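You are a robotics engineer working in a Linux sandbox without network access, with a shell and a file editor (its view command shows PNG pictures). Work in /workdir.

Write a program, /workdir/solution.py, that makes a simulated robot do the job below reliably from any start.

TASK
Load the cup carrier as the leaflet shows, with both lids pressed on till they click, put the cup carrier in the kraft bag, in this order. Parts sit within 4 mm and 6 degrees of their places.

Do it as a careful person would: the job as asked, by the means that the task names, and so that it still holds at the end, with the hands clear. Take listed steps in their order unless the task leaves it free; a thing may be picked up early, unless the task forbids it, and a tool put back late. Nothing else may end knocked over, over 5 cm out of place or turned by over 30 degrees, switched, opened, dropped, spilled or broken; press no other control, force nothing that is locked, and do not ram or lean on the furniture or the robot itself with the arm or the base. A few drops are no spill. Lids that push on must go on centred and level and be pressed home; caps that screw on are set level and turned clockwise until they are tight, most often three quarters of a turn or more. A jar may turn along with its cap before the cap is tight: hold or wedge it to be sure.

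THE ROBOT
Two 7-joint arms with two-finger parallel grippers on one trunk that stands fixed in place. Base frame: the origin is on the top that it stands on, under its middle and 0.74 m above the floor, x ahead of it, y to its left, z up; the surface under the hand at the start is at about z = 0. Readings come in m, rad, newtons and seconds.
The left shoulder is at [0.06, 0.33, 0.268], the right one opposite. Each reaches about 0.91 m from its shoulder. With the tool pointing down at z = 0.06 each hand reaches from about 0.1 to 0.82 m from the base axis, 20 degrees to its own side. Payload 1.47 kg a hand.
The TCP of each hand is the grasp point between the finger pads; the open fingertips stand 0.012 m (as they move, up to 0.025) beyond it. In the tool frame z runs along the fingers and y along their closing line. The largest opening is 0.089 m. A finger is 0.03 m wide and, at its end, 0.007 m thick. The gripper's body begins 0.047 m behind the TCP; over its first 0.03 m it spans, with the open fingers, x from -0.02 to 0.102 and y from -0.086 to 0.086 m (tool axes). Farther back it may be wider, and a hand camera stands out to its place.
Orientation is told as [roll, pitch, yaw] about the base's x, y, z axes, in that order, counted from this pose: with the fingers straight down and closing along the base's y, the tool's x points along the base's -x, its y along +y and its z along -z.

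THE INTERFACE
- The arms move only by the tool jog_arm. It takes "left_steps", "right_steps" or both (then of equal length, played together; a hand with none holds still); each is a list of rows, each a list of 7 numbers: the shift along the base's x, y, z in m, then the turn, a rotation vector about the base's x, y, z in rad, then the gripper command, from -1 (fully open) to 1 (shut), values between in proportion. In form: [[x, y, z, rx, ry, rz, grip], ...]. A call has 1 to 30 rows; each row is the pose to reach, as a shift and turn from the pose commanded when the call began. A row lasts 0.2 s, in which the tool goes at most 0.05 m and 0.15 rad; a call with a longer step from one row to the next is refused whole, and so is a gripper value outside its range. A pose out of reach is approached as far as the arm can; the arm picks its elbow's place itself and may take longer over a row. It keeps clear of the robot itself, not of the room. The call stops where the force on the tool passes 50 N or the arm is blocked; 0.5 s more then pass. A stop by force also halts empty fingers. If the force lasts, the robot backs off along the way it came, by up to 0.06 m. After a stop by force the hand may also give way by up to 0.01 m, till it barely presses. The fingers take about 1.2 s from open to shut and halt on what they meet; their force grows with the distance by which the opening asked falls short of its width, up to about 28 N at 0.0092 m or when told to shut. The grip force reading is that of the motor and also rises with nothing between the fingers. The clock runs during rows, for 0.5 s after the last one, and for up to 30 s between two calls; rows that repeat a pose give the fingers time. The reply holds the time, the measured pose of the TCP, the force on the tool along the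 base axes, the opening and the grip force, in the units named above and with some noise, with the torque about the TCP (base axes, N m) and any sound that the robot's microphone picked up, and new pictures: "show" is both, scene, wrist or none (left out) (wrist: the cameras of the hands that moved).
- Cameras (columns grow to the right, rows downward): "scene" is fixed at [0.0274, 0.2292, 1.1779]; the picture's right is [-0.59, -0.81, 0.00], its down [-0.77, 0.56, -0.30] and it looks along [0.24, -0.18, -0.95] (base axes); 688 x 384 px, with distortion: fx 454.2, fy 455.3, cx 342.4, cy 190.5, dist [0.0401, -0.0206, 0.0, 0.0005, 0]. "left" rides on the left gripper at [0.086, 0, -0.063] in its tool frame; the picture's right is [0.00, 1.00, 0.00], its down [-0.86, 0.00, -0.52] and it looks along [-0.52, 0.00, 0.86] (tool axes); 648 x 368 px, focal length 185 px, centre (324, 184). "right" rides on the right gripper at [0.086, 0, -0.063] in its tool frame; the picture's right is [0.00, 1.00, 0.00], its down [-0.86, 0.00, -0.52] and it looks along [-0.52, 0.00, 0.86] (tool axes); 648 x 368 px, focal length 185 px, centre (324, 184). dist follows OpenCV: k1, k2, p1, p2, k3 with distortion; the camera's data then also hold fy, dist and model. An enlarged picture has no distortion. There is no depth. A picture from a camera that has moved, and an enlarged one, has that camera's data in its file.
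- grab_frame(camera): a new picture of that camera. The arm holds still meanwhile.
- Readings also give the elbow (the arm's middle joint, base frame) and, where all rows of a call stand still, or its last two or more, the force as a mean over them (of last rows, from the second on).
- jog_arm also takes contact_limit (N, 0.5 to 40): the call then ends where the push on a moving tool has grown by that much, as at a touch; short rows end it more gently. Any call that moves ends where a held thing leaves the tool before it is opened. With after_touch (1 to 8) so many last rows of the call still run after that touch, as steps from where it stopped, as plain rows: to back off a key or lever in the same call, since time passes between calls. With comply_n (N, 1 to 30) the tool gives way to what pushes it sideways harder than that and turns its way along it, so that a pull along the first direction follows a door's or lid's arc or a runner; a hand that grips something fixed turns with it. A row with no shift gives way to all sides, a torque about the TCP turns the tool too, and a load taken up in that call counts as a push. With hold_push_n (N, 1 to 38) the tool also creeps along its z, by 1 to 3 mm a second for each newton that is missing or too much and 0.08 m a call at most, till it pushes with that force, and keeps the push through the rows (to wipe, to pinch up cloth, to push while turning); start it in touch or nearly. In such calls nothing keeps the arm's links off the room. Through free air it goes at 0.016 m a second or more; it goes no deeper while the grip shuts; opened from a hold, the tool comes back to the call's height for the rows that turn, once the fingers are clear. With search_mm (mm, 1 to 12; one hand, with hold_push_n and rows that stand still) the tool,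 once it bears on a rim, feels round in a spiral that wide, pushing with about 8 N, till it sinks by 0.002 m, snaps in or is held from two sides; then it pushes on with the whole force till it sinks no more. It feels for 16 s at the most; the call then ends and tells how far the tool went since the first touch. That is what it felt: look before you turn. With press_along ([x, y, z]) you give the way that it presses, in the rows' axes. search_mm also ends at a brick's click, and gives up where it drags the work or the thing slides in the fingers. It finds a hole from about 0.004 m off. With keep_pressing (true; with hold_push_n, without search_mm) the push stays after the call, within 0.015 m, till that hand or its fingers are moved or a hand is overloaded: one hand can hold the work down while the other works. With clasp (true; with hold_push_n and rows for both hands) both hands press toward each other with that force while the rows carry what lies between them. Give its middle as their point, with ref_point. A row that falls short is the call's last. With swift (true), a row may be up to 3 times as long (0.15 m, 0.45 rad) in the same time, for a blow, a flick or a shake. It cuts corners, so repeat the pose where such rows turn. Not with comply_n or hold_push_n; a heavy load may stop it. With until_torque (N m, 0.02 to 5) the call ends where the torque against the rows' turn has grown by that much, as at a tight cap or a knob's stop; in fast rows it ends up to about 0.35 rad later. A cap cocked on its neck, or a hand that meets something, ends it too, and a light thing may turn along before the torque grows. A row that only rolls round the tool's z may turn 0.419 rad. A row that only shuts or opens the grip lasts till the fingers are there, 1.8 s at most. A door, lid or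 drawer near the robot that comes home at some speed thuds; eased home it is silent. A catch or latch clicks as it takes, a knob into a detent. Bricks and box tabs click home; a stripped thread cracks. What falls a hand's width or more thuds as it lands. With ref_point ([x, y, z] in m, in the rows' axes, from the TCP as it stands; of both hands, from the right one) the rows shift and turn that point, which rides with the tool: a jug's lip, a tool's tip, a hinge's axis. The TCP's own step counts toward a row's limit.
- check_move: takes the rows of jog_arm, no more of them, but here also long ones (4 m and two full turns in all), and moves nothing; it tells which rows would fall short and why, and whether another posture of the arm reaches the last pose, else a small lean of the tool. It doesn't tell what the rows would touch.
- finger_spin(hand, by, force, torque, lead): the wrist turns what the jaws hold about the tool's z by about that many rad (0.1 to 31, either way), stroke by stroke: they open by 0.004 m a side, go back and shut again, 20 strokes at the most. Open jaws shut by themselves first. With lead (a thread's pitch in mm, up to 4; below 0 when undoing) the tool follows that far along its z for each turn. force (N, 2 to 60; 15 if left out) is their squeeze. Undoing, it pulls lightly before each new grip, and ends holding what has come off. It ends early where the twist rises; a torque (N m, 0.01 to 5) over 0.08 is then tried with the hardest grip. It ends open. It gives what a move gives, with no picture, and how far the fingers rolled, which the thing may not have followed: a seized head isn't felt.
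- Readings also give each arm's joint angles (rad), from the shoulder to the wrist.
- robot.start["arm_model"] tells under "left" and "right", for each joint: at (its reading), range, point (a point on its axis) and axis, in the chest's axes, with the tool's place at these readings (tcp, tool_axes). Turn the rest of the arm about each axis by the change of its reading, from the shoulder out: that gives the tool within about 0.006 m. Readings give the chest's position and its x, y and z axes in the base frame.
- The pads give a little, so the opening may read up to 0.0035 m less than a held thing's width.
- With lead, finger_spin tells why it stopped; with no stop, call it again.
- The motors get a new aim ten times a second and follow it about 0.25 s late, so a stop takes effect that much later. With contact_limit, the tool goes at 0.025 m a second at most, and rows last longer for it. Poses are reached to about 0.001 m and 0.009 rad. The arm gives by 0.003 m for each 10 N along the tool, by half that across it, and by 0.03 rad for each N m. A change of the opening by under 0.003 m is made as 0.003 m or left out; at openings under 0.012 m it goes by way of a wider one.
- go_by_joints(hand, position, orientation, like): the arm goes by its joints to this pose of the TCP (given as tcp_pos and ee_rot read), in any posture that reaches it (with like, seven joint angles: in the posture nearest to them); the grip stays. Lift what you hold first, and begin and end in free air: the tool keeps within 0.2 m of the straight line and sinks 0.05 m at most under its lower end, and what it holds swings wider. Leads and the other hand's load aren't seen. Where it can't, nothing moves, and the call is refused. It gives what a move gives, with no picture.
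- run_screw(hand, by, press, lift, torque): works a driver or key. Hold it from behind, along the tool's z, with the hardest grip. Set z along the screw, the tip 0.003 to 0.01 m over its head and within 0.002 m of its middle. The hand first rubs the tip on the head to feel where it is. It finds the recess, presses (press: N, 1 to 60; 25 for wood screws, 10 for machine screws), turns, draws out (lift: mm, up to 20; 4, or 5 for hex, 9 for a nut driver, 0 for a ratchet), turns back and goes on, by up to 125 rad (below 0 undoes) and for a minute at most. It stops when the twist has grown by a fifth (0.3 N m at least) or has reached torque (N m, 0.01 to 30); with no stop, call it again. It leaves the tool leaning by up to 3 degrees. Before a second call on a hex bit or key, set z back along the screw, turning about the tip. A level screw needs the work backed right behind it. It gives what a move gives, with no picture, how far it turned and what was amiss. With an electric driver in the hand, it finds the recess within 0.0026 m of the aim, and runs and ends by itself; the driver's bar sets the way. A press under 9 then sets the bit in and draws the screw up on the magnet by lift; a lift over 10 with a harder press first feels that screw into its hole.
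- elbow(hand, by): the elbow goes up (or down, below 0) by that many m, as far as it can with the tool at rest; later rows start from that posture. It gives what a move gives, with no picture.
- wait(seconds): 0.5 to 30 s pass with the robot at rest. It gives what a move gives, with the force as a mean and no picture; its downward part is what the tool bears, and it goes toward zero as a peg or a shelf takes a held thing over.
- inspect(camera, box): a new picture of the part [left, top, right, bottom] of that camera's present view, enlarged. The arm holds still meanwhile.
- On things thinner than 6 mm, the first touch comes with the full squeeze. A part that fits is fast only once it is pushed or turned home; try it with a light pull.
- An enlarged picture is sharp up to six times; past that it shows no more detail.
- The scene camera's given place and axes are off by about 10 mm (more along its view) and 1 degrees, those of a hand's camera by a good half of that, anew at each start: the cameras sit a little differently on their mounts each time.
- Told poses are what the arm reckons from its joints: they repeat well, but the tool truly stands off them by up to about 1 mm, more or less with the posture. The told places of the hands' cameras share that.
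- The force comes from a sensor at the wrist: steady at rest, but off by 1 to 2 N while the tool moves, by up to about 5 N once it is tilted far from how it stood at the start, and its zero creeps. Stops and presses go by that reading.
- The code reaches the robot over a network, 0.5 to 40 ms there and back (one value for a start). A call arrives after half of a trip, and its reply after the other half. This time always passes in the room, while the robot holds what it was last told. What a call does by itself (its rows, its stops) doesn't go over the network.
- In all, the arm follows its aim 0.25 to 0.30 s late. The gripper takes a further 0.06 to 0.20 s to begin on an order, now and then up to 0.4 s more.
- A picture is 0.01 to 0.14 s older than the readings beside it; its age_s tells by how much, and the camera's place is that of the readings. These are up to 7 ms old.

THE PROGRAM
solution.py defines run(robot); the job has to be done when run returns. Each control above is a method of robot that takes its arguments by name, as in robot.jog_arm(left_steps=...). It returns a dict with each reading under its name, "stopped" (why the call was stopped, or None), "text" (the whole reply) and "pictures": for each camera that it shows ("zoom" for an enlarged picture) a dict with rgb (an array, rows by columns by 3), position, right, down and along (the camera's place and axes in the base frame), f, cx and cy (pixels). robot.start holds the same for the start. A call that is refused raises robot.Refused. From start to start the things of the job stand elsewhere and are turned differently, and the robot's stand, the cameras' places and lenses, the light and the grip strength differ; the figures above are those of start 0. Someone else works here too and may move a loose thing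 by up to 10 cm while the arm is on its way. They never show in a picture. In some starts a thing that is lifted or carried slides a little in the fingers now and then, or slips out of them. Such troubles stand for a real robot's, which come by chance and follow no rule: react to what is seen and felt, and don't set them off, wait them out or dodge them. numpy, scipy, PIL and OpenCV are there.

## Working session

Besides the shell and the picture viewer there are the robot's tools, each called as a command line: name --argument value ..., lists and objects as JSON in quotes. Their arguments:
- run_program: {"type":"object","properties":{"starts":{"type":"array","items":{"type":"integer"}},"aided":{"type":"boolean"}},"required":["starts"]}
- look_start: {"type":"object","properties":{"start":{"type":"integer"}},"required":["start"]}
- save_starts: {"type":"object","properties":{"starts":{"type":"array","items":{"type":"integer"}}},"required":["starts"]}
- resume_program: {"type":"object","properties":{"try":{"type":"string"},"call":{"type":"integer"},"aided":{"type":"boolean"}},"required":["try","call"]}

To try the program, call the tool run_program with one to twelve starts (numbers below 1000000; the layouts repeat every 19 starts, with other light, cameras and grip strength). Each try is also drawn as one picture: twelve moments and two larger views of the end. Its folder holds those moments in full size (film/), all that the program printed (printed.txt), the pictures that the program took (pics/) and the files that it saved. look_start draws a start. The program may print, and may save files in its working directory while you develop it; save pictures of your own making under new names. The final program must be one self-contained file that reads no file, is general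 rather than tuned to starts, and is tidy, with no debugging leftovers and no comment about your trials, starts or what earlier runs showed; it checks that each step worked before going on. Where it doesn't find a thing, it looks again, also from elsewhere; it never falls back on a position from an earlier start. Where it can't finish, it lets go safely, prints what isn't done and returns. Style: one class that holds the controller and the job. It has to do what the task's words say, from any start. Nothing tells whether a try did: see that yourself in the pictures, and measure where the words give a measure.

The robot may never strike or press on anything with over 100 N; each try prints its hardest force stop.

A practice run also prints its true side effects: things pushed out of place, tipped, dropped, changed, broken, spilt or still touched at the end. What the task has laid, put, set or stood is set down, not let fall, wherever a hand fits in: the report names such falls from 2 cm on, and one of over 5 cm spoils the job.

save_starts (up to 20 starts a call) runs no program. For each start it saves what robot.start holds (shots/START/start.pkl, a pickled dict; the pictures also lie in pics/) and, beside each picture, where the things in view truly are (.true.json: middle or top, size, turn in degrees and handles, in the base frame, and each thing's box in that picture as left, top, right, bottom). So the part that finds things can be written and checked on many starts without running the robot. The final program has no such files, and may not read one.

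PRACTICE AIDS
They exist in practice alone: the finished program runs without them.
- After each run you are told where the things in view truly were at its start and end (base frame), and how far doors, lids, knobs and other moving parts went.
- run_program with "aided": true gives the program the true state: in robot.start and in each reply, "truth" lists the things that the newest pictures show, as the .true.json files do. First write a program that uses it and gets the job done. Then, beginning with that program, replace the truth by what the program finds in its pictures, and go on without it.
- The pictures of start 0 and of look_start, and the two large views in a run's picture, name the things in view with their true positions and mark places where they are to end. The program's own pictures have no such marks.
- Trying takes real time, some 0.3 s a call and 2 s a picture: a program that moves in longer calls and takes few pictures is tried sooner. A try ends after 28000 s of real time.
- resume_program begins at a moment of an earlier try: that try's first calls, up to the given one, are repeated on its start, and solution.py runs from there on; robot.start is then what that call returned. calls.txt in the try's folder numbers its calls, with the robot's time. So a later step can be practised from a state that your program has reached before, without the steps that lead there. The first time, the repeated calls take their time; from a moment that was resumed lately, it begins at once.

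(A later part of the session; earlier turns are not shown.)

```bash
cd /workdir && cat build.sh && grep -h "BAG" runs/079_*/trace.txt | head -60
```

```text
#!/bin/sh
# usage: build.sh [extra files]  -> solution.py
cd /workdir; cat src/[0-9]*.py > dev/sol.py; cat dev/sol.py "$@" > solution.py
  94   113   BAG views 30 shown 1.00 q 0.66 [ 256.5 -110.3]
  94   113   BAG views 30 shown 1.00 q 0.66 [ 256.3 -110.2]
 116   165   BAG views 10 shown 1.00 q 0.24 [247.8 -74.2]
 139   222   BAG views 1 shown 0.16 q 0.96 [ 255.5 -110.1]
 160   237   BAG views 10 shown 0.91 q 0.62 [ 256.3 -110.3]
 165   244   BAG views 1 shown 0.57 q 0.66 [ 255.6 -110.6]
 169   248   BAG views 1 shown 0.29 q 0.79 [ 256.5 -111.2]
 187   304   BAG views 1 shown 0.66 q 0.49 [ 254.7 -115.7]
  67    87   BAG views 20 shown 0.81 q 0.63 [ 471.2 -319.5]
  67    87   BAG views 20 shown 0.81 q 0.64 [ 471.2 -319.7]
  91   144   BAG views 10 shown 1.00 q 0.16 [ 488.7 -317.4]
  95   155   BAG views 1 shown 0.76 q 0.66 [ 470.  -320.8]
  99   158   BAG views 1 shown 0.41 q 0.59 [ 471.2 -319.1]
 110   198   BAG views 1 shown 0.09 q 0.80 [ 470.6 -321. ]
 117   215   BAG views 1 shown 0.64 q 0.77 [ 470.9 -311.9]
  96   120   BAG views 30 shown 1.00 q 0.66 [ 256.  -310.2]
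  96   120   BAG views 30 shown 1.00 q 0.65 [ 256.1 -310.2]
 118   171   BAG views 10 shown 1.00 q 0.13 [ 294.2 -350.9]
 145   246   BAG views 1 shown 0.66 q 0.26 [ 252.1 -309.3]
  96   120   BAG views 30 shown 0.79 q 0.57 [ 255.7 -459.5]
  96   120   BAG views 30 shown 0.79 q 0.57 [ 255.7 -459.5]
 118   171   BAG views 10 shown 0.97 q 0.23 [ 251.8 -392.9]
 122   180   BAG views 1 shown 0.69 q 0.65 [ 257.6 -459.2]
 126   184   BAG views 1 shown 0.34 q 0.61 [ 256.7 -459.8]
 137   224   BAG views 1 shown 0.09 q 0.78 [ 255.2 -459.6]
 144   241   BAG views 1 shown 0.68 q 0.75 [ 258.1 -459.4]
  96   116   BAG views 30 shown 0.84 q 0.66 [ 257.  -410.1]
  96   116   BAG views 30 shown 0.84 q 0.66 [ 257.1 -410. ]
 117   165   BAG views 10 shown 0.93 q 0.16 [ 188.  -462.1]
 121   176   BAG views 1 shown 0.70 q 0.70 [ 256.6 -410.3]
 125   179   BAG views 1 shown 0.44 q 0.65 [ 257.  -411.1]
 143   236   BAG views 1 shown 0.63 q 0.73 [ 257.2 -410.9]
  96   117   BAG views 30 shown 0.74 q 0.53 [ 258.6 -509.1]
  96   117   BAG views 30 shown 0.74 q 0.53 [ 258.4 -509. ]
 118   168   BAG views 10 shown 1.00 q 0.13 [ 312.4 -544.7]
 138   224   BAG views 1 shown 0.07 q 0.76 [ 257.6 -509.6]
 145   241   BAG views 1 shown 0.66 q 0.70 [ 262.9 -512.1]
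  96   117   BAG views 30 shown 0.86 q 0.63 [ 255.5 -410.3]
  96   117   BAG views 30 shown 0.86 q 0.63 [ 255.5 -410.4]
 118   168   BAG views 10 shown 1.00 q 0.32 [ 223.  -410.1]
 144   236   BAG views 1 shown 0.67 q 0.79 [ 254.3 -409.5]
  97   120   BAG views 30 shown 1.00 q 0.57 [ 253.  -111.1]
  97   120   BAG views 30 shown 1.00 q 0.57 [ 253. -111.]
 119   172   BAG views 10 shown 1.00 q 0.11 [ 288.7 -138.1]
 123   182   BAG views 1 shown 0.72 q 0.52 [ 252.6 -110.9]
 127   185   BAG views 1 shown 0.34 q 0.81 [ 255.4 -110.9]
 145   243   BAG views 1 shown 0.64 q 0.61 [ 251.3 -113.6]
```

```bash
cd /workdir && cat src/70_job.py
```

```text
    # ------------------------------------------------------------------------------ handling

    def rise(self):
        """Take the working hand straight up to where it can travel."""
        tool = self.tool(self.working)
        up = max(self.hover - tool[2, 3], headroom(self.held.kind, tool @ inv(self.way.tool)) if self.held else 0)
        if up > 0.002:
            self.glide(self.working, pose(Z * up) @ tool, 0.02 if self.held else 0.03)

    def check_grip(self):
        """Let the held thing, if any, follow the hand, or raise Missing if the fingers have lost it."""
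        thing = self.held
        if not thing:
            return
        thing.frame = self.tool(self.working) @ inv(self.way.tool)
        if self.reply[self.working + "_grip_width"] < self.way.gripped - 0.004:
            self.held, origin = None, self.way.origin
            near = spacing(origin.frame, thing.frame) < 0.05
            below = pose(thing.frame[:3, 3] * [1, 1, 0])
            thing.base, thing.place = (origin.base, origin.place) if near else (None, below)
            raise Missing(thing)

    def measure_grasp(self, view):
        """See how the held thing sits in the fingers now; it may have slid and turned between them."""
        self.check_grip()
        thing, before = self.held, self.held.frame
        views = [self.close_up(view, thing.points, 20)]
        pinch, axes = moved(before, self.way.point), view.tool[:3, :3]
        score = self.fit(thing, views, 0.003, GRIPPED, axes)
        for enough, widest in ((0.7, 0.3), (0.33, 1.2)):
            if score < enough:
                turns = [turn for turn in np.union1d(TWISTS, -TWISTS) if abs(turn) < widest]
                starts = [(3 * slide + 6 * abs(aside) + 0.15 * abs(turn) + 0.08 * bool(slide or aside or turn),
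                           pose(aside * np.cross(axes[:, 1], Z) - slide * Z) @ about(pinch, axes[:, 1] * turn) @ before)
                          for slide, aside, turn in product(SLIDES, LAYERS.get(thing.kind, [0]), turns)]
                score = self.fit_from(thing, starts, views, 0.003, GRIPPED, axes)
        if score > 0.22:
            self.way.tool = inv(thing.frame) @ view.tool
        self.check_grip()

    def approach(self, hand, way, station):
        """Bring a hand, opened for a hold, above a station; tells whether it got there."""
        self.use(hand)
        self.grip(hand, way.spread)
        self.hover = self.tool_at(hand, station.above)[0, 2, 3]
        return self.travel(hand, station.above)

    def pinch(self, thing, way):
        """Go the last stretch to a thing and shut the fingers on it; tells whether they hold it."""
        hand = self.working
        if not self.reach(hand, steadied(thing.frame, way.point) @ way.tool):
            return False
        gripped = self.grip(hand, max(way.width - 0.011, 0))
        if abs(gripped - way.width) > 0.0045:
            self.grip(hand, way.spread)
            return False
        grasp = inv(self.tool(hand)) @ thing.frame
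        point = moved(grasp, way.point)
        grasp = pose(-Y * point[1]) @ about(point, np.cross(grasp[:3, :3] @ way.tool[:3, 1], Y)) @ grasp
        self.way = SimpleNamespace(tool=inv(grasp), point=way.point, width=way.width, cost=0, gripped=gripped,
                                   origin=Thing(thing.kind, thing.place, thing.base))
        self.held, thing.base = thing, None
        return True

    def take(self, plan):
        """Pick a thing up as planned; tells whether it is in hand."""
        thing, hand, way = plan.thing, plan.hand, plan.way
        if thing.kind != "carrier":
            thing.frame = thing.frame @ inv(steadied(thing.frame, way.point)) @ plan.pick.tool @ inv(way.tool)
        if not self.approach(hand, way, plan.pick):
            return False
        self.watch(thing)
        if not self.glide(hand, pose(Z * 0.04) @ steadied(thing.frame, way.point) @ way.tool, 0.02):
            return False
        self.watch(thing)
        if not self.pinch(thing, way):
            return False
        if thing.kind == "carrier":
            # Its weight is taken up slowly, or it would swing and tip the straws.
            self.glide(hand, pose(Z * 0.006) @ self.tool(hand), 0.001)
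        self.rise()
        return True

    def hand_over(self):
        """Pass the held lid, which was upside down, to the other hand in free air; the empty hand is parked."""
        lid, way, giver, taker = self.held, HOLDS["lid"][0], self.working, OTHER[self.working]
        quarter = ROUND[6 * SIDE[giver]]

        def level_with(hand, tool):
            postures, good = self.solve(hand, tool, [LEVEL])
            return good[0] and self.travel(hand, postures[0])

        if not level_with(giver, pose(MEETING, X * SIDE[giver] * np.pi / 2) @ quarter @ self.way.tool):
            return
        self.measure_grasp(self.look())
        self.held, self.working, lid.frame = None, taker, lid.frame @ quarter
        self.grip(taker, way.spread)
        far, near = (lid.frame @ pose(Z * gap) @ way.tool for gap in (0.12, 0.04))
        there = level_with(taker, far) and self.glide(taker, near, 0.02)
        seen = there and self.fit(lid, [self.close_up(self.look(), lid.points)], 0.005, PROPPED) > SURE
        empty = giver if seen and self.pinch(lid, way) else taker
        self.held = None
        self.grip(empty, OPEN)
        self.glide(empty, self.tool(empty) @ pose(-Z * 0.1), 0.02)
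        self.use(OTHER[empty])
        self.held = lid
        self.check_grip()

    def felt(self):
        """The force and the torque on the working hand at rest."""
        self.call("wait", seconds=0.5)
        return np.array([self.reply[self.working + name] for name in ("_contact_force", "_ft_torque")])

    def lower(self, tool):
        """Let the held thing down until it bears on something; tells whether that is about at this tool pose.

        A slide in the fingers feels like a touch, so a touch higher up has to come twice.
        """
        for _ in range(2):
            self.reach(self.working, pose(-Z * 0.0025) @ tool)
            if self.tool(self.working)[2, 3] - tool[2, 3] < 0.012:
                return True
        return False

    def insert(self, tool):
        """Lower the held thing into its hole, trying to each side where it meets the rim; tells whether it went in."""
        for aside in NUDGES:
            self.glide(self.working, pose(aside + Z * APPROACH[self.held.kind]) @ tool, 0.01)
            if self.lower(pose(aside) @ tool):
                return True
            if abs(self.held.frame[2, 3] - PLATE) > 0.006:
                break
        return False

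    def press_on(self, tool):
        """Ease the held lid over the rim that it meets at this tool pose and press it; tells whether it clicked.

        A lid that is centred sinks freely for a few mm. Else the torque tells on which side it has caught.
        """
        hand, rim, self.clicked = self.working, tool[2, 3], False
        for _ in range(8):
            self.reach(hand, pose(Z * 0.003) @ tool)
            if self.reply["stopped"]:
                return self.clicked
            self.glide(hand, pose(Z * 0.003) @ tool, 0.01)
            free = self.felt()
            self.glide(hand, pose(-Z * 0.0045) @ tool, 0.0015)
            force, torque = self.felt() - free
            reached = self.tool(hand)[:3, 3]
            if reached[2] < rim - 0.0019 or self.clicked:
                break
            caught = reached + np.cross(force, torque) / max(force @ force, 1) - self.held.frame[:3, 3]
            rim, tool[:2, 3] = max(rim, reached[2]), reached[:2] + 0.001 * unit(caught[:2])
            self.jog(hand, [(0, 0, 0.007, 0, 0, 0)])
        else:
            return False
        for force in (22, 28, 34):
            if not self.clicked and self.tool(hand)[2, 3] > rim - 0.012:
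                self.jog(hand, np.zeros((6, 6)), hold_push_n=force, press_along=[0, 0, -1])
        self.jog(hand, [(0, 0, GIVE * (self.felt() - free)[0, 2], 0, 0, 0)])
        return self.clicked

    def put(self, plan):
        """Set the held thing into its seat as planned and let go; tells whether it went in."""
        thing, hand, base = plan.thing, plan.hand, plan.seat.base
        seat = Thing(thing.kind, plan.seat.place, base)
        seat.frame = plan.place.tool @ inv(plan.way.tool)
        if not self.travel(hand, plan.place.above):
            return False
        self.hover = self.tool(hand)[2, 3]
        for shift in [] if seat.entry is None else seat.entry[1:3]:
            if not self.glide(hand, pose(shift) @ plan.place.tool, 0.01):
                return False
        over, points = pose(Z * (APPROACH[thing.kind] if base else 0.03)), SKINS[thing.kind]
        for _ in range(4):
            self.measure_grasp(self.watch(base) if base else self.look())
            tool = seat.frame @ self.way.tool
            if norm(turn_between(plan.place.tool, tool)) > 0.1 or not self.glide(hand, over @ tool, 0.02):
                return False
            if np.abs(moved(thing.frame, points) - moved(over @ seat.frame, points)).max() < 0.003:
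                break
        pressed = thing.kind == "lid" and bool(base)
        if not (self.press_on if pressed else self.insert if seat.socketed else self.lower)(tool):
            return False
        self.check_grip()
        self.grip(hand, self.way.width + RELEASE)
        self.held, thing.base, thing.place = None, base, seat.place @ pose(-Z * 0.005 * pressed)
        self.rise()
        self.watch(thing)
        return True

    def straighten(self, straw):
        """Look closely at a straw in its hole; tells whether it stands upright.

        If not, the fingers close loosely round it and ease it back on its foot. Gripped, it would drag the carrier.
        """
        seat = min(self.seats(straw), key=lambda seat: norm(seat.place[:3, 3] - straw.place[:3, 3]))
        leaning, straw.place = straw.place, seat.place
        plan = self.best_pick(straw, ROUND[np.abs(ROUND[:, :2, 1] @ leaning[:2, 2]) > 0.95 * lean(leaning) - 0.002])
        if not (plan and self.approach(plan.hand, plan.way, plan.pick)):
            return False
        if self.locate(straw, [self.close_up(self.look_round(straw), seat.points, 30)], 0.004) < SURE + 0.1:
            straw.place = seat.place
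            return False
        if lean(straw.frame) < 0.04:
            return True
        hand, tool = plan.hand, plan.pick.tool
        along = unit(straw.frame[:2, 2]) @ tool[:2, 1]
        if abs(along) > 0.8 and self.glide(hand, pose(Z * 0.04) @ tool, 0.02) and self.reach(hand, tool):
            self.grip(hand, plan.way.width + 0.004)
            self.glide(hand, tool @ pose(-0.004 * along * Y), 0.001)
            self.grip(hand, plan.way.spread)
        self.rise()
        return False

    def push(self, thing):
        """Push a thing that no hand can grip to where it has more room and raise Missing; return if there is no way."""
        plan = not thing.base and self.plan_push(thing)
        if plan:
            hand, tool = plan.hand, plan.station.tool
            self.failures.append((hand, tool))
            if self.approach(hand, plan.way, plan.station) and self.glide(hand, pose(Z * 0.08) @ tool, 0.02):
                self.watch(thing)
                if self.reach(hand, tool):
                    self.glide(hand, pose(plan.stroke) @ tool, 0.005, contact_limit=12)
                    self.glide(hand, pose(-0.01 * unit(plan.stroke)) @ self.tool(hand), 0.005)
                    thing.frame = pose(plan.shift) @ thing.frame
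            raise Missing(thing)

    def let_go(self):
        """Stand whatever is held on a free spot, or else let it straight down, and draw the hand back."""
        with suppress(Missing):
            plan = self.held and self.plan_shift(self.held, self.grips(self.held))
            if plan:
                self.put(plan)
        with suppress(Missing):
            if self.held:
                self.lower(pose(-Z * self.held.points[:, 2].min()) @ self.tool(self.working))
                self.grip(self.working, self.way.width + RELEASE)
                self.held = None
        self.rise()

    # ------------------------------------------------------------------------------ the job

    def seats(self, thing):
        """The free places where a thing may end."""
        if thing.kind == "carrier":
            return [Thing(thing.kind, BAG_SEAT, self.all("bag")[0])]
        if thing.kind == "lid":
            seats = [Thing(thing.kind, pose(Z * 0.115), cup) for cup in self.all("cup")]
        else:
            seats = [Thing(thing.kind, pose(seat), self.all("carrier")[0]) for seat in SEATS[thing.kind]]
        if thing.kind == "cup":
            return [seats[thing.colour == "green"]]
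        others = [other for other in self.things if other is not thing]
        return [seat for seat in seats
                if not any(other.base is seat.base and spacing(other.place, seat.place) < 0.01 for other in others)]

    def seated(self, thing):
        """Whether a thing is in its place. A lid is given a cup for its base only once it has clicked."""
        middle = Z * SKINS[thing.kind][:, 2].max() / 2
        leeway = 0.025 if thing.kind == "carrier" else 0.01
        return any(thing.base is seat.base and lean(thing.place) < 0.15
                   and norm(moved(thing.place, middle) - moved(seat.place, middle)) < leeway
                   for seat in self.seats(thing))

    def undone(self):
        parts = [thing for kind in ORDER for thing in sorted(self.all(kind), key=lambda thing: thing.colour != "red")]
        return [part for part in parts if not self.seated(part)]

    def advance(self, part):
        """Do the next move toward seating a part."""
        thing = self.held or part
        overturned = thing.kind == "lid" and (self.way.tool[2, 2] > 0 if self.held else thing.frame[2, 2] < 0)
        plan = (self.held or self.best_pick(thing)) if overturned else self.next_move(part)
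        if not plan:
            if not self.held:
                self.push(part)
            raise Unfinished(f"no hand can bring a {part.kind} to its place")
        if not (self.held or self.take(plan)):
            self.give_up(plan.hand, plan.pick, plan.thing)
        if overturned:
            self.hand_over()
        elif not self.put(plan):
            self.give_up(plan.hand, plan.place, plan.seat.base)

    def give_up(self, hand, station, target):
        """Note a station that failed and raise Missing; every other time its target is to be looked for again."""
        self.failures.append((hand, station.tool))
        raise Missing(target) if target and len(self.failures) % 2 == 0 else Missing()

    def recover(self, part, missing):
        """Draw back and look for the things that were not where they had been."""
        for _ in range(16):
            try:
                self.rise()
                if not missing:
                    return
                thing = missing.pop(0)
                if thing.kind == "bag" and self.holds("carrier"):
                    self.let_go()
                before, needed = thing.frame, thing is part or thing.kind in ("carrier", "bag")
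                if not self.find_again(thing):
                    if needed and not thing.base:
                        raise Unfinished(f"a {thing.kind} is nowhere to be seen")
                    print(f"A {thing.kind} is not seen where it was left.")
                if norm(thing.frame[:3, 3] - before[:3, 3]) < 0.01:
                    self.vouched.append(thing)
            except Missing as more:
                missing = list(dict.fromkeys([*more.args, *missing]))

    def attempt(self, step, part):
        """Do a step for a part and give what it tells, or recover where it is upset."""
        try:
            return step(part)
        except Missing as missing:
            self.recover(part, list(missing.args))
        except self.robot.Refused:
            self.recover(part, [])
        return False

    def straighten_straws(self):
        """Tells whether both straws were seen upright, at once or after some tries."""
        upright = [any(self.attempt(self.straighten, straw) for _ in range(12) if self.seated(straw))
                   for straw in self.all("straw")]
        return all(upright)

    def pack(self):
        self.survey()
        while self.undone():
            part = self.undone()[0]
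            if not self.tries[part]:
                self.vouched, self.failures = [], []
            self.tries[part] += 1
            if self.tries[part] > 14:
                raise Unfinished(f"a {part.kind} does not go into its place")
            if part.kind == "carrier" and not self.held:
                # Once the carrier is in hand, it hides the bag.
                self.recover(part, self.all("bag"))
            self.attempt(self.advance, part)
            if self.seated(part) and not self.held and all(other.kind == "carrier" for other in self.undone()):
                if not self.straighten_straws() and not self.undone():
                    print("A straw was not seen to stand upright in its hole.")

    def work(self):
        try:
            self.pack()
        except (Unfinished, self.robot.Refused) as reason:
            self.let_go()
            left = [part.kind for part in self.undone()] if self.ground else ORDER
            print(f"Stopped, since {reason}. Not in place: {', '.join(left)}.")
        self.park(self.working)


def run(robot):
    Packer(robot).work()
```

```bash
cd /workdir && ./build.sh && wc -l solution.py && awk 'length>120' solution.py | wc -l && python -m pyflakes solution.py 2>&1 | head; sed -n 1,420p solution.py
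```

```text
1871 solution.py
0
python3.13: No module named pyflakes
"""Load the cup carrier as the leaflet shows, then put it in the kraft bag.

The hand cameras are calibrated on the scene, every thing is found by its edges, and each part is
measured again before it is gripped, in the fingers and over its place. One arm works at a time
while the other is parked behind the table. Lengths are in m, angles in rad, poses are 4 x 4
matrices, and the frame of a thing has its origin under the middle of its foot.
"""
import heapq
import warnings
from collections import Counter
from contextlib import contextmanager, suppress
from itertools import combinations, islice, product
from types import SimpleNamespace

import cv2
import numpy as np
from numpy.linalg import inv, norm
from scipy.ndimage import gaussian_filter1d, maximum_filter
from scipy.optimize import least_squares
from scipy.spatial import Delaunay
from scipy.spatial.distance import cdist
from scipy.spatial.transform import Rotation

warnings.filterwarnings("ignore", "Gimbal lock")

X, Y, Z = np.eye(3)
DOWN = np.diag([-1.0, 1.0, -1.0, 1.0])
SIDE = {"left": 1, "right": -1}
OTHER = {"left": "right", "right": "left"}
OPEN = 0.089
RELEASE = 0.011
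GIVE = 0.0006
TIGHT, ROOMY = 0.1, 0.17


# ---------------------------------------------------------------------------------- geometry

def pose(shift=(0, 0, 0), turn=(0, 0, 0)):
    """The pose made of a shift and a rotation vector."""
    matrix = np.eye(4)
    matrix[:3, :3] = Rotation.from_rotvec(np.array(turn, float)).as_matrix()
    matrix[:3, 3] = shift
    return matrix


def moved(frame, points):
    """Points taken out of a frame; for a stack of frames, out of each."""
    if frame.ndim > 2:
        return points @ np.swapaxes(frame[:, :3, :3], 1, 2) + frame[:, None, :3, 3]
    return points @ frame[:3, :3].T + frame[:3, 3]


def turn_between(start, end):
    """The rotation vector, in base axes, that takes one pose's axes to another's."""
    return Rotation.from_matrix(end[..., :3, :3] @ np.swapaxes(start[..., :3, :3], -1, -2)).as_rotvec()


def lean(frame):
    return np.arccos(np.clip(frame[..., 2, 2], -1, 1))


def spacing(one, two):
    """How far apart two frames stand, seen from above."""
    return norm(one[..., :2, 3] - two[:2, 3], axis=-1)


def about(point, turn):
    """The turn about a point, as a pose."""
    return pose(point, turn) @ pose(-np.array(point))


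def steadied(frame, pivot, slight=0.15):
    """A frame with a slight lean taken out by a turn about one of its own points."""
    if lean(frame) > slight:
        return frame
    yaw = np.arctan2(frame[1, 0] - frame[0, 1], frame[0, 0] + frame[1, 1])
    return pose(moved(frame, pivot), Z * yaw) @ pose(-pivot)


def unit(vectors):
    return vectors / np.maximum(norm(vectors, axis=-1, keepdims=True), 1e-12)


def eased(count):
    """Shares of a way, from 0 to 1 in so many steps, that begin and end slowly."""
    return (1 - np.cos(np.linspace(0, np.pi, count + 1))) / 2


def block(x, y, z, corner=0.0):
    """A solid spanning these ranges, its upright edges rounded: (pose, half sizes, corner radius)."""
    spans = np.array([x, y, z], float)
    return pose(spans.mean(1)), np.abs(spans[:, 1] - spans[:, 0]) / 2, corner


def post(radius, low, high, x=0.0):
    return block((x - radius, x + radius), (-radius, radius), (low, high), radius)


def placed(frame, solids):
    return [(frame @ at, half, corner) for at, half, corner in solids]


def distance(points, solids):
    """Signed distance from points to the nearest of the solids."""
    nearest = np.full(points.shape[:-1], 1.0)
    for at, half, corner in solids:
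        x, y, z = np.moveaxis(np.abs((points - at[:3, 3]) @ at[:3, :3]) - half + [corner, corner, 0], -1, 0)
        side = np.hypot(np.maximum(x, 0), np.maximum(y, 0)) + np.minimum(np.maximum(x, y), 0) - corner
        gap = np.hypot(np.maximum(side, 0), np.maximum(z, 0)) + np.minimum(np.maximum(side, z), 0)
        nearest = np.minimum(nearest, gap)
    return nearest


def hidden(points, eye, solids, grown):
    """Which points the solids, grown by so much, hide from the eye."""
    result = np.zeros(len(points), bool)
    for at, half, corner in solids:
        start, half = (eye - at[:3, 3]) @ at[:3, :3], np.maximum(half + grown, 3e-4)
        ray = (points - eye) @ at[:3, :3] + 1e-12
        cuts = np.sort([(half - start) / ray, (-half - start) / ray], 0)
        enter, leave = np.maximum(cuts[0].max(1), 0), np.minimum(cuts[1].min(1), 1)
        if corner and abs(corner + grown - half[0]) < 1e-6:
            nearest = np.clip(-ray[:, :2] @ start[:2] / (ray[:, :2] ** 2).sum(1), enter, leave)
            leave[np.hypot(*(start + nearest[:, None] * ray)[:, :2].T) > half[0]] = -1
        result |= enter < leave
    return result


def skin(solids, pitch):
    """Points spread over the surfaces of solids."""
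    clouds = []
    for at, half, corner in solids:
        grid = np.stack(np.meshgrid(*[np.linspace(-h, h, int(2 * h / pitch) + 2) for h in half]), -1).reshape(-1, 3)
        grid = grid[(np.abs(grid) > half - 1e-9).any(1)]
        core = np.clip(grid[:, :2], corner - half[:2], half[:2] - corner)
        out = grid[:, :2] - core
        grid[:, :2] = core + unit(out) * np.minimum(norm(out, axis=1, keepdims=True), corner)
        clouds.append(moved(at, grid))
    return np.vstack(clouds)


def beads(start, end, radius):
    """Spheres (x, y, z, radius) that fill a capsule."""
    count = int(norm(np.subtract(end, start)) / (0.8 * radius)) + 2
    return np.c_[np.linspace(start, end, count), np.full(count, radius)]


# ---------------------------------------------------------------------------------- the robot's shape

# Capsules of the left arm with all joints at zero, from its shoulder: (joints before it, from, to, radius).
LINKS = (
    (0, (0, 0, -0.25), (0, 0, -0.11), 0.052),
    (0, (0, 0, -0.21), (0, 0, -0.2), 0.069),
    (0, (-0.05, 0, -0.245), (-0.09, 0, -0.245), 0.025),
    (1, (0, 0, -0.11), (0, 0, 0), 0.049),
    (2, (0, -0.066, 0), (0, -0.066, 0.1), 0.05),
    (2, (0, -0.03, 0.1), (0, 0, 0.11), 0.048),
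    (2, (0, 0, 0.14), (0, 0, 0.2), 0.047),
    (3, (0, 0, 0.23), (0.0525, -0.025, 0.293), 0.047),
    (4, (0.0525, 0.02, 0.293), (0.0525, 0.068, 0.293), 0.046),
    (4, (0.03, 0.068, 0.32), (-0.025, 0.06, 0.38), 0.044),
    (4, (-0.025, 0, 0.38), (-0.025, 0, 0.47), 0.041),
    (5, (-0.025, 0.02, 0.5), (-0.025, 0.065, 0.56), 0.036),
    (5, (-0.025, 0.065, 0.59), (-0.025, 0.06, 0.635), 0.04),
    (6, (-0.025, 0, 0.635), (-0.101, 0, 0.64), 0.044),
    (6, (-0.101, 0, 0.67), (-0.101, 0, 0.72), 0.04),
)
MAST = np.vstack([beads((0, 0, 0.1), (-0.19, 0, 0.77), 0.027), beads((-0.13, 0, 0.09), (0.005, 0, 0.09), 0.037),
                  beads((-0.01, 0, 0.02), (-0.01, 0, 0.04), 0.047),
                  beads((-0.13, -0.04, 0.8), (-0.13, 0.04, 0.8), 0.07)])
HAND_BODY = [block((-0.026, 0.035), (-0.053, 0.053), (-0.083, -0.047), 0.012),
             block((-0.038, 0.038), (-0.053, 0.053), (-0.175, -0.083), 0.025),
             block((-0.058, -0.03), (-0.016, 0.016), (-0.125, -0.08)), post(0.039, -0.25, -0.175)]
HAND_CAMERA = [block((0.072, 0.112), (-0.017, 0.017), (-0.102, -0.06)),
               block((0.035, 0.08), (-0.008, 0.008), (-0.13, -0.088))]
HAND_SKIN = skin(HAND_BODY + HAND_CAMERA, 0.012)


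def fingertip(opening):
    """How far the fingertips stand beyond the TCP."""
    return np.sqrt(0.0547 ** 2 - (opening / 2 - 0.0095) ** 2) - 0.03


def fingers(opening):
    tip, pad = fingertip(opening), opening / 2
    steps = ((0.016, 0.007, tip, tip - 0.008), (0.016, 0.0145, tip - 0.008, tip - 0.046),
             (0.014, 0.028, tip - 0.046, tip - 0.058), (0.014, 0.052 - 0.09 * opening, tip - 0.058, -0.085))
    return [block((-wide, wide), (side * pad, side * (pad + thick)), (front, back))
            for side in (1, -1) for wide, thick, front, back in steps]


def hand_beads(opening):
    """A coarse cover of the hand by spheres, in the tool frame."""
    tip, pad = fingertip(opening), opening / 2
    parts = [beads((-0.04, 0, -0.1), (0.093, 0, -0.082), 0.024)]
    for side in (1, -1):
        parts += [beads((0.004, side * 0.02, -0.075), (0, side * 0.014, -0.14), 0.037),
                  beads((0, side * (pad + 0.004), tip - 0.014), (0, side * (pad + 0.006), tip - 0.045), 0.016),
                  beads((0, side * (pad + 0.018), tip - 0.06), (0, side * (pad + 0.03), -0.065), 0.017)]
    return np.vstack(parts)

# ---------------------------------------------------------------------------------- the things

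BOARD = pose((0, -0.0965, 0.0095), X * 1.005)
SOLIDS = {
    "vial": [post(0.011, 0, 0.07)],
    "napkin": [block((-0.025, 0.025), (-0.007, 0.007), (0, 0.09))],
    "cup": [post(0.024, 0, 0.04), post(0.027, 0.04, 0.085), post(0.03, 0.085, 0.115)],
    "lid": [post(0.0325, 0, 0.008), post(0.026, 0.008, 0.02)],
    "straw": [post(0.005, 0, 0.15)],
    "stand": [block((-0.095, 0.095), (-0.0275, 0.0275), (0, 0.04))],
    "carrier": [block((-0.097, 0.097), (-0.057, 0.057), (0, 0.05)),
                block((-0.003, 0.003), (-0.049, 0.021), (0.05, 0.177))],
    "bag": [block((side * 0.088, side * 0.095), (-0.137, 0.137), (0, 0.16)) for side in (1, -1)]
           + [block((-0.095, 0.095), (side * 0.128, side * 0.137), (0, 0.16)) for side in (1, -1)],
    "leaflet": placed(BOARD, [block((-0.21, 0.21), (0, 0.297), (-0.16, 0))]),
}
OVER_BAG = [block((-0.095, 0.19), (-0.065, 0.065), (0.15, 0.27))]
# The near handle leans over the opening and the far one outward: a hand that gets under either hooks it.
HANDLES = [block((-0.095, 0.005), (-0.05, 0.05), (0.16, 0.29)),
           *placed(pose((0.092, 0, 0.16), Y * 0.72), [block((-0.004, 0.08), (-0.056, 0.056), (0, 0.137))])]
# Eased upright by the carrier, the near handle is stiff from above.
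PARTED_HANDLES = [block((-0.095, -0.05), (-0.05, 0.05), (0.16, 0.29)),
                  block((0.16, 0.19), (-0.056, 0.056), (0.16, 0.27))]
WALL = block((-2, 2), (0.08, 1), (-1, 2))
# Until the wall has been seen, the arms stay inside the nearest places where it could stand.
UNSEEN = [solid for side, nearest in ((1, 0.31), (0, 0.62), (-1, 0.31))
          for solid in placed(pose((0.06, 0.33 * side, 0), Z * side * np.pi / 4),
                              [block((nearest, 1), (-2, 2), (-1, 2))])]
TABLE = block((-2, 2), (-2, 2), (-1, 0))
SKINS = {kind: skin(solids, 0.02) for kind, solids in SOLIDS.items()}
BEADS = {"vial": beads(Z * 0.008, Z * 0.06, 0.013), "straw": beads(Z * 0.006, Z * 0.145, 0.008),
         "cup": beads(Z * 0.02, Z * 0.09, 0.032), "lid": beads(Z * 0.01, Z * 0.011, 0.033),
         "napkin": np.vstack([beads((x, 0, 0.01), (x, 0, 0.08), 0.016) for x in (-0.014, 0.014)]),
         "carrier": np.vstack([beads((-0.075, y, z), (0.075, y, z), 0.027)
                               for y in (-0.034, 0.034) for z in (0.025, 0.075, 0.125)])}
ROUND = np.array([pose(turn=Z * yaw) for yaw in np.radians(np.arange(0, 360, 15))])
SPINS = {"napkin": ROUND[::12], "carrier": ROUND[:1]}
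# The lengths of the things that look the same from both ends.
REVERSIBLE = {"napkin": 0.09, "straw": 0.15}


def holds(point, depth, width, spread, cost, turns=ROUND[:1], tilts=(0, 0.15, 0.3, 0.45, 0.6)):
    """Upright and leaning ways to pinch a thing at a point, the fingers ending so far below it."""
    ways = []
    for turn, tilt in product(turns, np.union1d(tilts, np.negative(tilts))):
        aside = np.clip(0.02 * tilt, -0.008, 0.008)
        bite = (depth - (0.016 - abs(aside)) * np.sin(abs(tilt))) / np.cos(tilt)
        tool = pose(point) @ turn @ pose(turn=Y * tilt) @ DOWN @ pose((aside, 0, bite - fingertip(width)))
        ways.append(SimpleNamespace(tool=tool, point=np.array(point), width=width, spread=spread,
                                    cost=cost * abs(tilt)))
    return sorted(ways, key=lambda way: way.cost)


def side_holds(kind, heights, depth, width, spread, turn=ROUND[0], edge=0.0):
    """Ways to pinch a thing that lies on its side, on its axis or so far above it."""
    turns = turn @ pose(turn=Y * np.pi / 2) @ ROUND[::12]
    ways = [way for height in heights
            for way in holds((edge, 0, height), depth, width, spread, 0.2, turns, (0, 0.25, 0.5, 0.7, 0.9))
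            if distance(moved(way.tool, HAND_SKIN), SOLIDS[kind]).min() > 0.004]
    return sorted(ways, key=lambda way: way.cost)


HOLDS = {
    "vial": holds((0, 0, 0.061), 0.009, 0.022, 0.042, 0.5),
    "napkin": holds((0, 0, 0.083), 0.007, 0.05, 0.064, 0.9, ROUND[6:7], (0, 0.3, 0.6, 0.72, 0.84))
              + holds((0, 0, 0.079), 0.009, 0.014, 0.034, 0.9),
    "cup": holds((0, 0, 0.107), 0.011, 0.059, 0.082, 1),
    "lid": holds((0, 0, 0.015), 0.0052, 0.052, 0.074, 1.3),
    "straw": holds((0, 0, 0.139), 0.009, 0.01, 0.044, 0.7),
    "carrier": holds((0, -0.014, 0.163), 0.016, 0.006, 0.022, 1, ROUND[6::12]),
}
SIDE_HOLDS = {
    "vial": side_holds("vial", (0.055, 0.035), 0.009, 0.022, 0.038)
            + side_holds("vial", (0.062, 0.01), 0.004, 0.022, 0.029),
    "napkin": side_holds("napkin", (0.07, 0.045), 0.0058, 0.05, 0.06, ROUND[6])
              + side_holds("napkin", (0.08,), 0.001, 0.05, 0.057, ROUND[6])
              + side_holds("napkin", (0.075, 0.05), 0.007, 0.014, 0.024, edge=0.019),
    "lid": holds((0, 0, 0.004), 0.008, 0.065, 0.085, 1, [pose(turn=X * np.pi)]) + HOLDS["lid"],
    "cup": [way for height, width in ((0.075, 0.055), (0.098, 0.058), (0.045, 0.051))
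            for way in side_holds("cup", (height,), 0.007, width, width + 0.013)],
    "straw": side_holds("straw", (0.125, 0.1, 0.07), 0.004, 0.01, 0.022)
             + side_holds("straw", (0.14,), 0.004, 0.01, 0.018),
}
PUSHES = holds((0, 0, 0.012), 0.009, 0, 0, 1, tilts=(0, 0.25, 0.55, 0.85))


def headroom(kind, frame):
    """How far a thing has to rise from this frame to pass over all others."""
    return (0.22 if kind == "lid" else 0.19) - moved(frame, SKINS[kind])[:, 2].min()


# The leaflet: the order of the parts and their seats in the carrier, the red cup's first.
ORDER = ("vial", "napkin", "cup", "lid", "straw", "carrier")
SEATS = {"vial": [(0.049, 0.036, 0.012), (-0.049, 0.036, 0.012)], "napkin": [(0, 0.036, 0.012)],
         "cup": [(-0.0515, -0.0175, 0.012), (0.0515, -0.0175, 0.012)],
         "straw": [(0.08, 0.036, 0.012), (-0.08, 0.036, 0.012)]}
APPROACH = {"vial": 0.046, "napkin": 0.046, "cup": 0.05, "lid": 0.03, "straw": 0.046, "carrier": 0.17}
PLATE = 0.05
# The point of a straw about which it tips in its hole.
SOCKET = Z * 0.025
NUDGES = np.vstack([Z * 0, 0.0016 * ROUND[[0, 12, 4, 16, 8, 20], :3, 0]])
# The carrier comes down between the bag's handles and eases the near one aside, its straws turned away from it.
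BAG_SEAT = pose((0.012, 0, 0.001), -Z * np.pi / 2)
BAG_ENTRY = np.array([(0.063, 0, 0.29), (0.063, 0, 0.235), (-0.012, 0, 0.265), (0, 0, 0.17), (0, 0, 0.08), (0, 0, 0)])
# Where a lid that has landed upside down passes from hand to hand, and a posture near that of either arm there.
MEETING, LEVEL = (0.25, -0.02, 0.5), (0.5, -1.1, -0.1, 2.7, 1.6, 1.2, 0.3)
STOCK = [("napkin", (0.05, 0, 0.005)), ("straw", (-0.025, 0, 0.005)), ("straw", (-0.075, 0, 0.005))]
COUNTS = {"leaflet": 1, "bag": 1, "carrier": 1, "stand": 1, "cup": 2, "lid": 2, "vial": 2}
SPOTS = {"right": [(0.3, -0.28), (0.26, -0.06), (0.3, -0.5), (0.42, -0.1), (0.1, -0.58)],
         "left": [(0.26, 0.06), (0.3, 0.28), (0.25, 0.52), (0.08, 0.58), (0.42, 0.2)]}

# ---------------------------------------------------------------------------------- their edges

# An edge point has a place, a tangent, a direction in which its mix of colours (tone) rises, a
# direction from which it can be seen (none for the flank of a round body) and a weight for the
# opposite contrast, which an outline can have. Round things are drawn with their x toward the eye.
EDGE = np.dtype([(name, float, 3) for name in ("point", "tangent", "rise", "facing", "tone")] + [("flip", float)])
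WHITE, KRAFT, AMBER = np.array([0, 0.4, 0.6]), np.array([0.4, 0.6, 0]), np.array([0, 1.5, -1.5])
RED = np.array([1, -1, 0])


def edge(point, tangent, rise, facing, tone, flip):
    edges = np.zeros(len(point), EDGE)
    for name, value in zip(EDGE.names, (point, tangent, rise, facing, tone, flip)):
        edges[name] = value
    return edges


def ring(radius, height, tone, centre=(0, 0), side=0, flip=0.0):
    """A level circle with more of the tone inside or above it: all of it, its near (1) or its far side (-1)."""
    if side:
        angles = np.linspace(-1.3, 1.3, int(8 + radius * 400))
    else:
        angles = np.arange(0, 1, 1 / int(12 + radius * 800)) * 2 * np.pi
    out = np.c_[np.cos(angles), np.sin(angles), 0 * angles] * (side or 1)
    rise, facing = (Z, out) if side > 0 else (-out, Z)
    return edge(radius * out + (*centre, height), np.cross(Z, out), rise, facing, tone, flip)


def beneath(edges):
    """The same edges as seen from below."""
    edges["facing"] = -Z
    return edges


def ends(top, foot, height, top_tone, foot_tone):
    """What a round body with these radii shows of its two ends once it lies on its side."""
    upper = ring(top, height, -top_tone, side=1, flip=0.4)
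    upper["facing"] = unit(upper["facing"] - 2 * Z)
    return np.concatenate([upper, beneath(ring(foot, 0, foot_tone, side=-1, flip=0.4))])


def flanks(low, high, tone, flip=0.5):
    """Both outlines of a round body between two (radius, height) pairs."""
    radius, height = np.linspace(low, high, int(3 + (high[1] - low[1]) * 200))[1:-1].T
    slope = (high[0] - low[0]) / (high[1] - low[1])
    return np.concatenate([edge(np.c_[0 * radius, side * radius, height], (0, side * slope, 1), -side * Y,
                                0, tone, flip) for side in (1, -1)])


def line(start, end, rise, facing, tone, flip=0.0, trim=0.003):
    along = unit(np.subtract(end, start))
    count = int(2 + 55 * norm(np.subtract(end, start)) ** 0.75)
    return edge(np.linspace(start + trim * along, end - trim * along, count), along, rise, facing, tone, flip)


def square(x, y, height, tone, centre=(0, 0), facing=(0, 1), flip=0.0, trim=0.003):
    """A level rectangle with more of the tone inside, seen from a mix of (outside, above)."""
    corners = np.array([(x, y, 0), (-x, y, 0), (-x, -y, 0), (x, -y, 0), (x, y, 0)]) + (*centre, height)
    return np.concatenate([line(start, end, -out, facing[0] * out + facing[1] * Z, tone, flip, trim)
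                           for start, end, out in zip(corners, corners[1:], (Y, -X, -Y, X))])


def uprights(x, y, low, high, tone):
    """The upright edges of a thin slab along x, as seen on its faces and, from nearly straight on, on its ends."""
    return np.concatenate([line((end * x, face * y, low), (end * x, face * y, high), rise, facing, tone, 0.5)
                           for end, face in product((1, -1), repeat=2)
                           for rise, facing in ((-end * X, face * Y), (-face * Y, end * X / 8))])


def turned(frame, edges):
    edges = edges.copy()
    edges["point"] = moved(frame, edges["point"])
    for name in ("tangent", "rise", "facing"):
        edges[name] = edges[name] @ frame[:3, :3].T
    return edges


# The first list of each kind holds the edges that the search looks for, the second those that only sharpen the fit.
CURVES = {
    "vial": ([ring(0.0113, 0.069, WHITE, flip=0.4)],
             [ring(0.0113, 0.0557, WHITE - AMBER, side=1), flanks((0.0113, 0.056), (0.0113, 0.069), WHITE),
              flanks((0.0108, 0), (0.0108, 0.056), AMBER, 0.2), ring(0.0108, 0.0013, AMBER, side=1, flip=0.2),
              ends(0.0113, 0.0108, 0.069, WHITE, AMBER)]),
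    "cup": ([ring(0.0303, 0.115, WHITE, flip=0.4), ring(0.0252, 0.115, -WHITE), ring(0.0224, 0.115, WHITE),
             ring(0.0079, 0.115, -WHITE)],
            [ring(0.0285, 0.102, WHITE, side=1), ring(0.0277, 0.0866, -WHITE, side=1),
             ring(0.0263, 0.0594, WHITE, side=1), flanks((0.0263, 0.06), (0.0277, 0.086), WHITE),
             flanks((0.0225, 0), (0.0256, 0.058), -WHITE), ends(0.0303, 0.0225, 0.115, WHITE, -WHITE)]),
    "lid": ([ring(0.0322, 0.0057, WHITE, flip=0.3), ring(0.0038, 0.015, -WHITE, flip=0.4)],
            [ring(0.0322, 0, WHITE, side=1, flip=0.5), ring(0.0249, 0.0197, WHITE, flip=0.5),
             ring(0.0208, 0.0197, -WHITE, flip=0.5), beneath(ring(0.0325, 0, WHITE, flip=0.3)),
             beneath(ring(0.0038, 0.0145, -WHITE, flip=0.4)),
             beneath(ring(0.0263, 0.0058, -WHITE, side=-1, flip=0.3))]),
    "straw": ([ring(0.0043, 0.15, WHITE, flip=0.4)],
              [ring(0.005, band + side * 0.0039, side * WHITE, side=1) for band in (0.0239, 0.1261) for side in (1, -1)]
              + [flanks((0.005, low), (0.005, high), WHITE) for low, high in ((0, 0.02), (0.028, 0.122), (0.13, 0.15))]
              + [ring(0.0045, 0.001, WHITE, side=1, flip=0.4), ends(0.0045, 0.0045, 0.15, WHITE, WHITE)]),
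    "napkin": ([square(0.025, 0.007, 0.0894, WHITE, flip=0.4, trim=0.002)],
               [square(0.025, 0.007, 0.0565, WHITE, facing=(1, 0)), square(0.025, 0.007, 0.0335, -WHITE, facing=(1, 0)),
                square(0.025, 0.007, 0, WHITE, facing=(1, 0), flip=0.4), uprights(0.025, 0.007, 0.056, 0.09, WHITE),
                uprights(0.025, 0.007, 0, 0.0335, WHITE)]),
    "stand": ([square(0.095, 0.0275, 0.0393, KRAFT, trim=0.008)],
              [square(0.095, 0.0275, 0.0005, AMBER, facing=(1, 0), trim=0.008)]),
    "carrier": ([square(0.097, 0.057, 0.0494, KRAFT), square(0.027, 0.009, 0.0494, -KRAFT, (0, 0.036))]
                + [ring(radius, 0.0494, -KRAFT, (side * x, y)) for side in (1, -1)
                   for x, y, radius in ((0.049, 0.036, 0.0119), (0.08, 0.036, 0.0061), (0.0515, -0.0175, 0.0265))],
                [ring(0.0335, 0.0504, -side * RED, (side * 0.0515, -0.0175)) for side in (1, -1)]
                + [line((x, -0.049, 0.177), (x, 0.021, 0.177), -np.sign(x) * X, Z, KRAFT, 0.4, 0.01)
```

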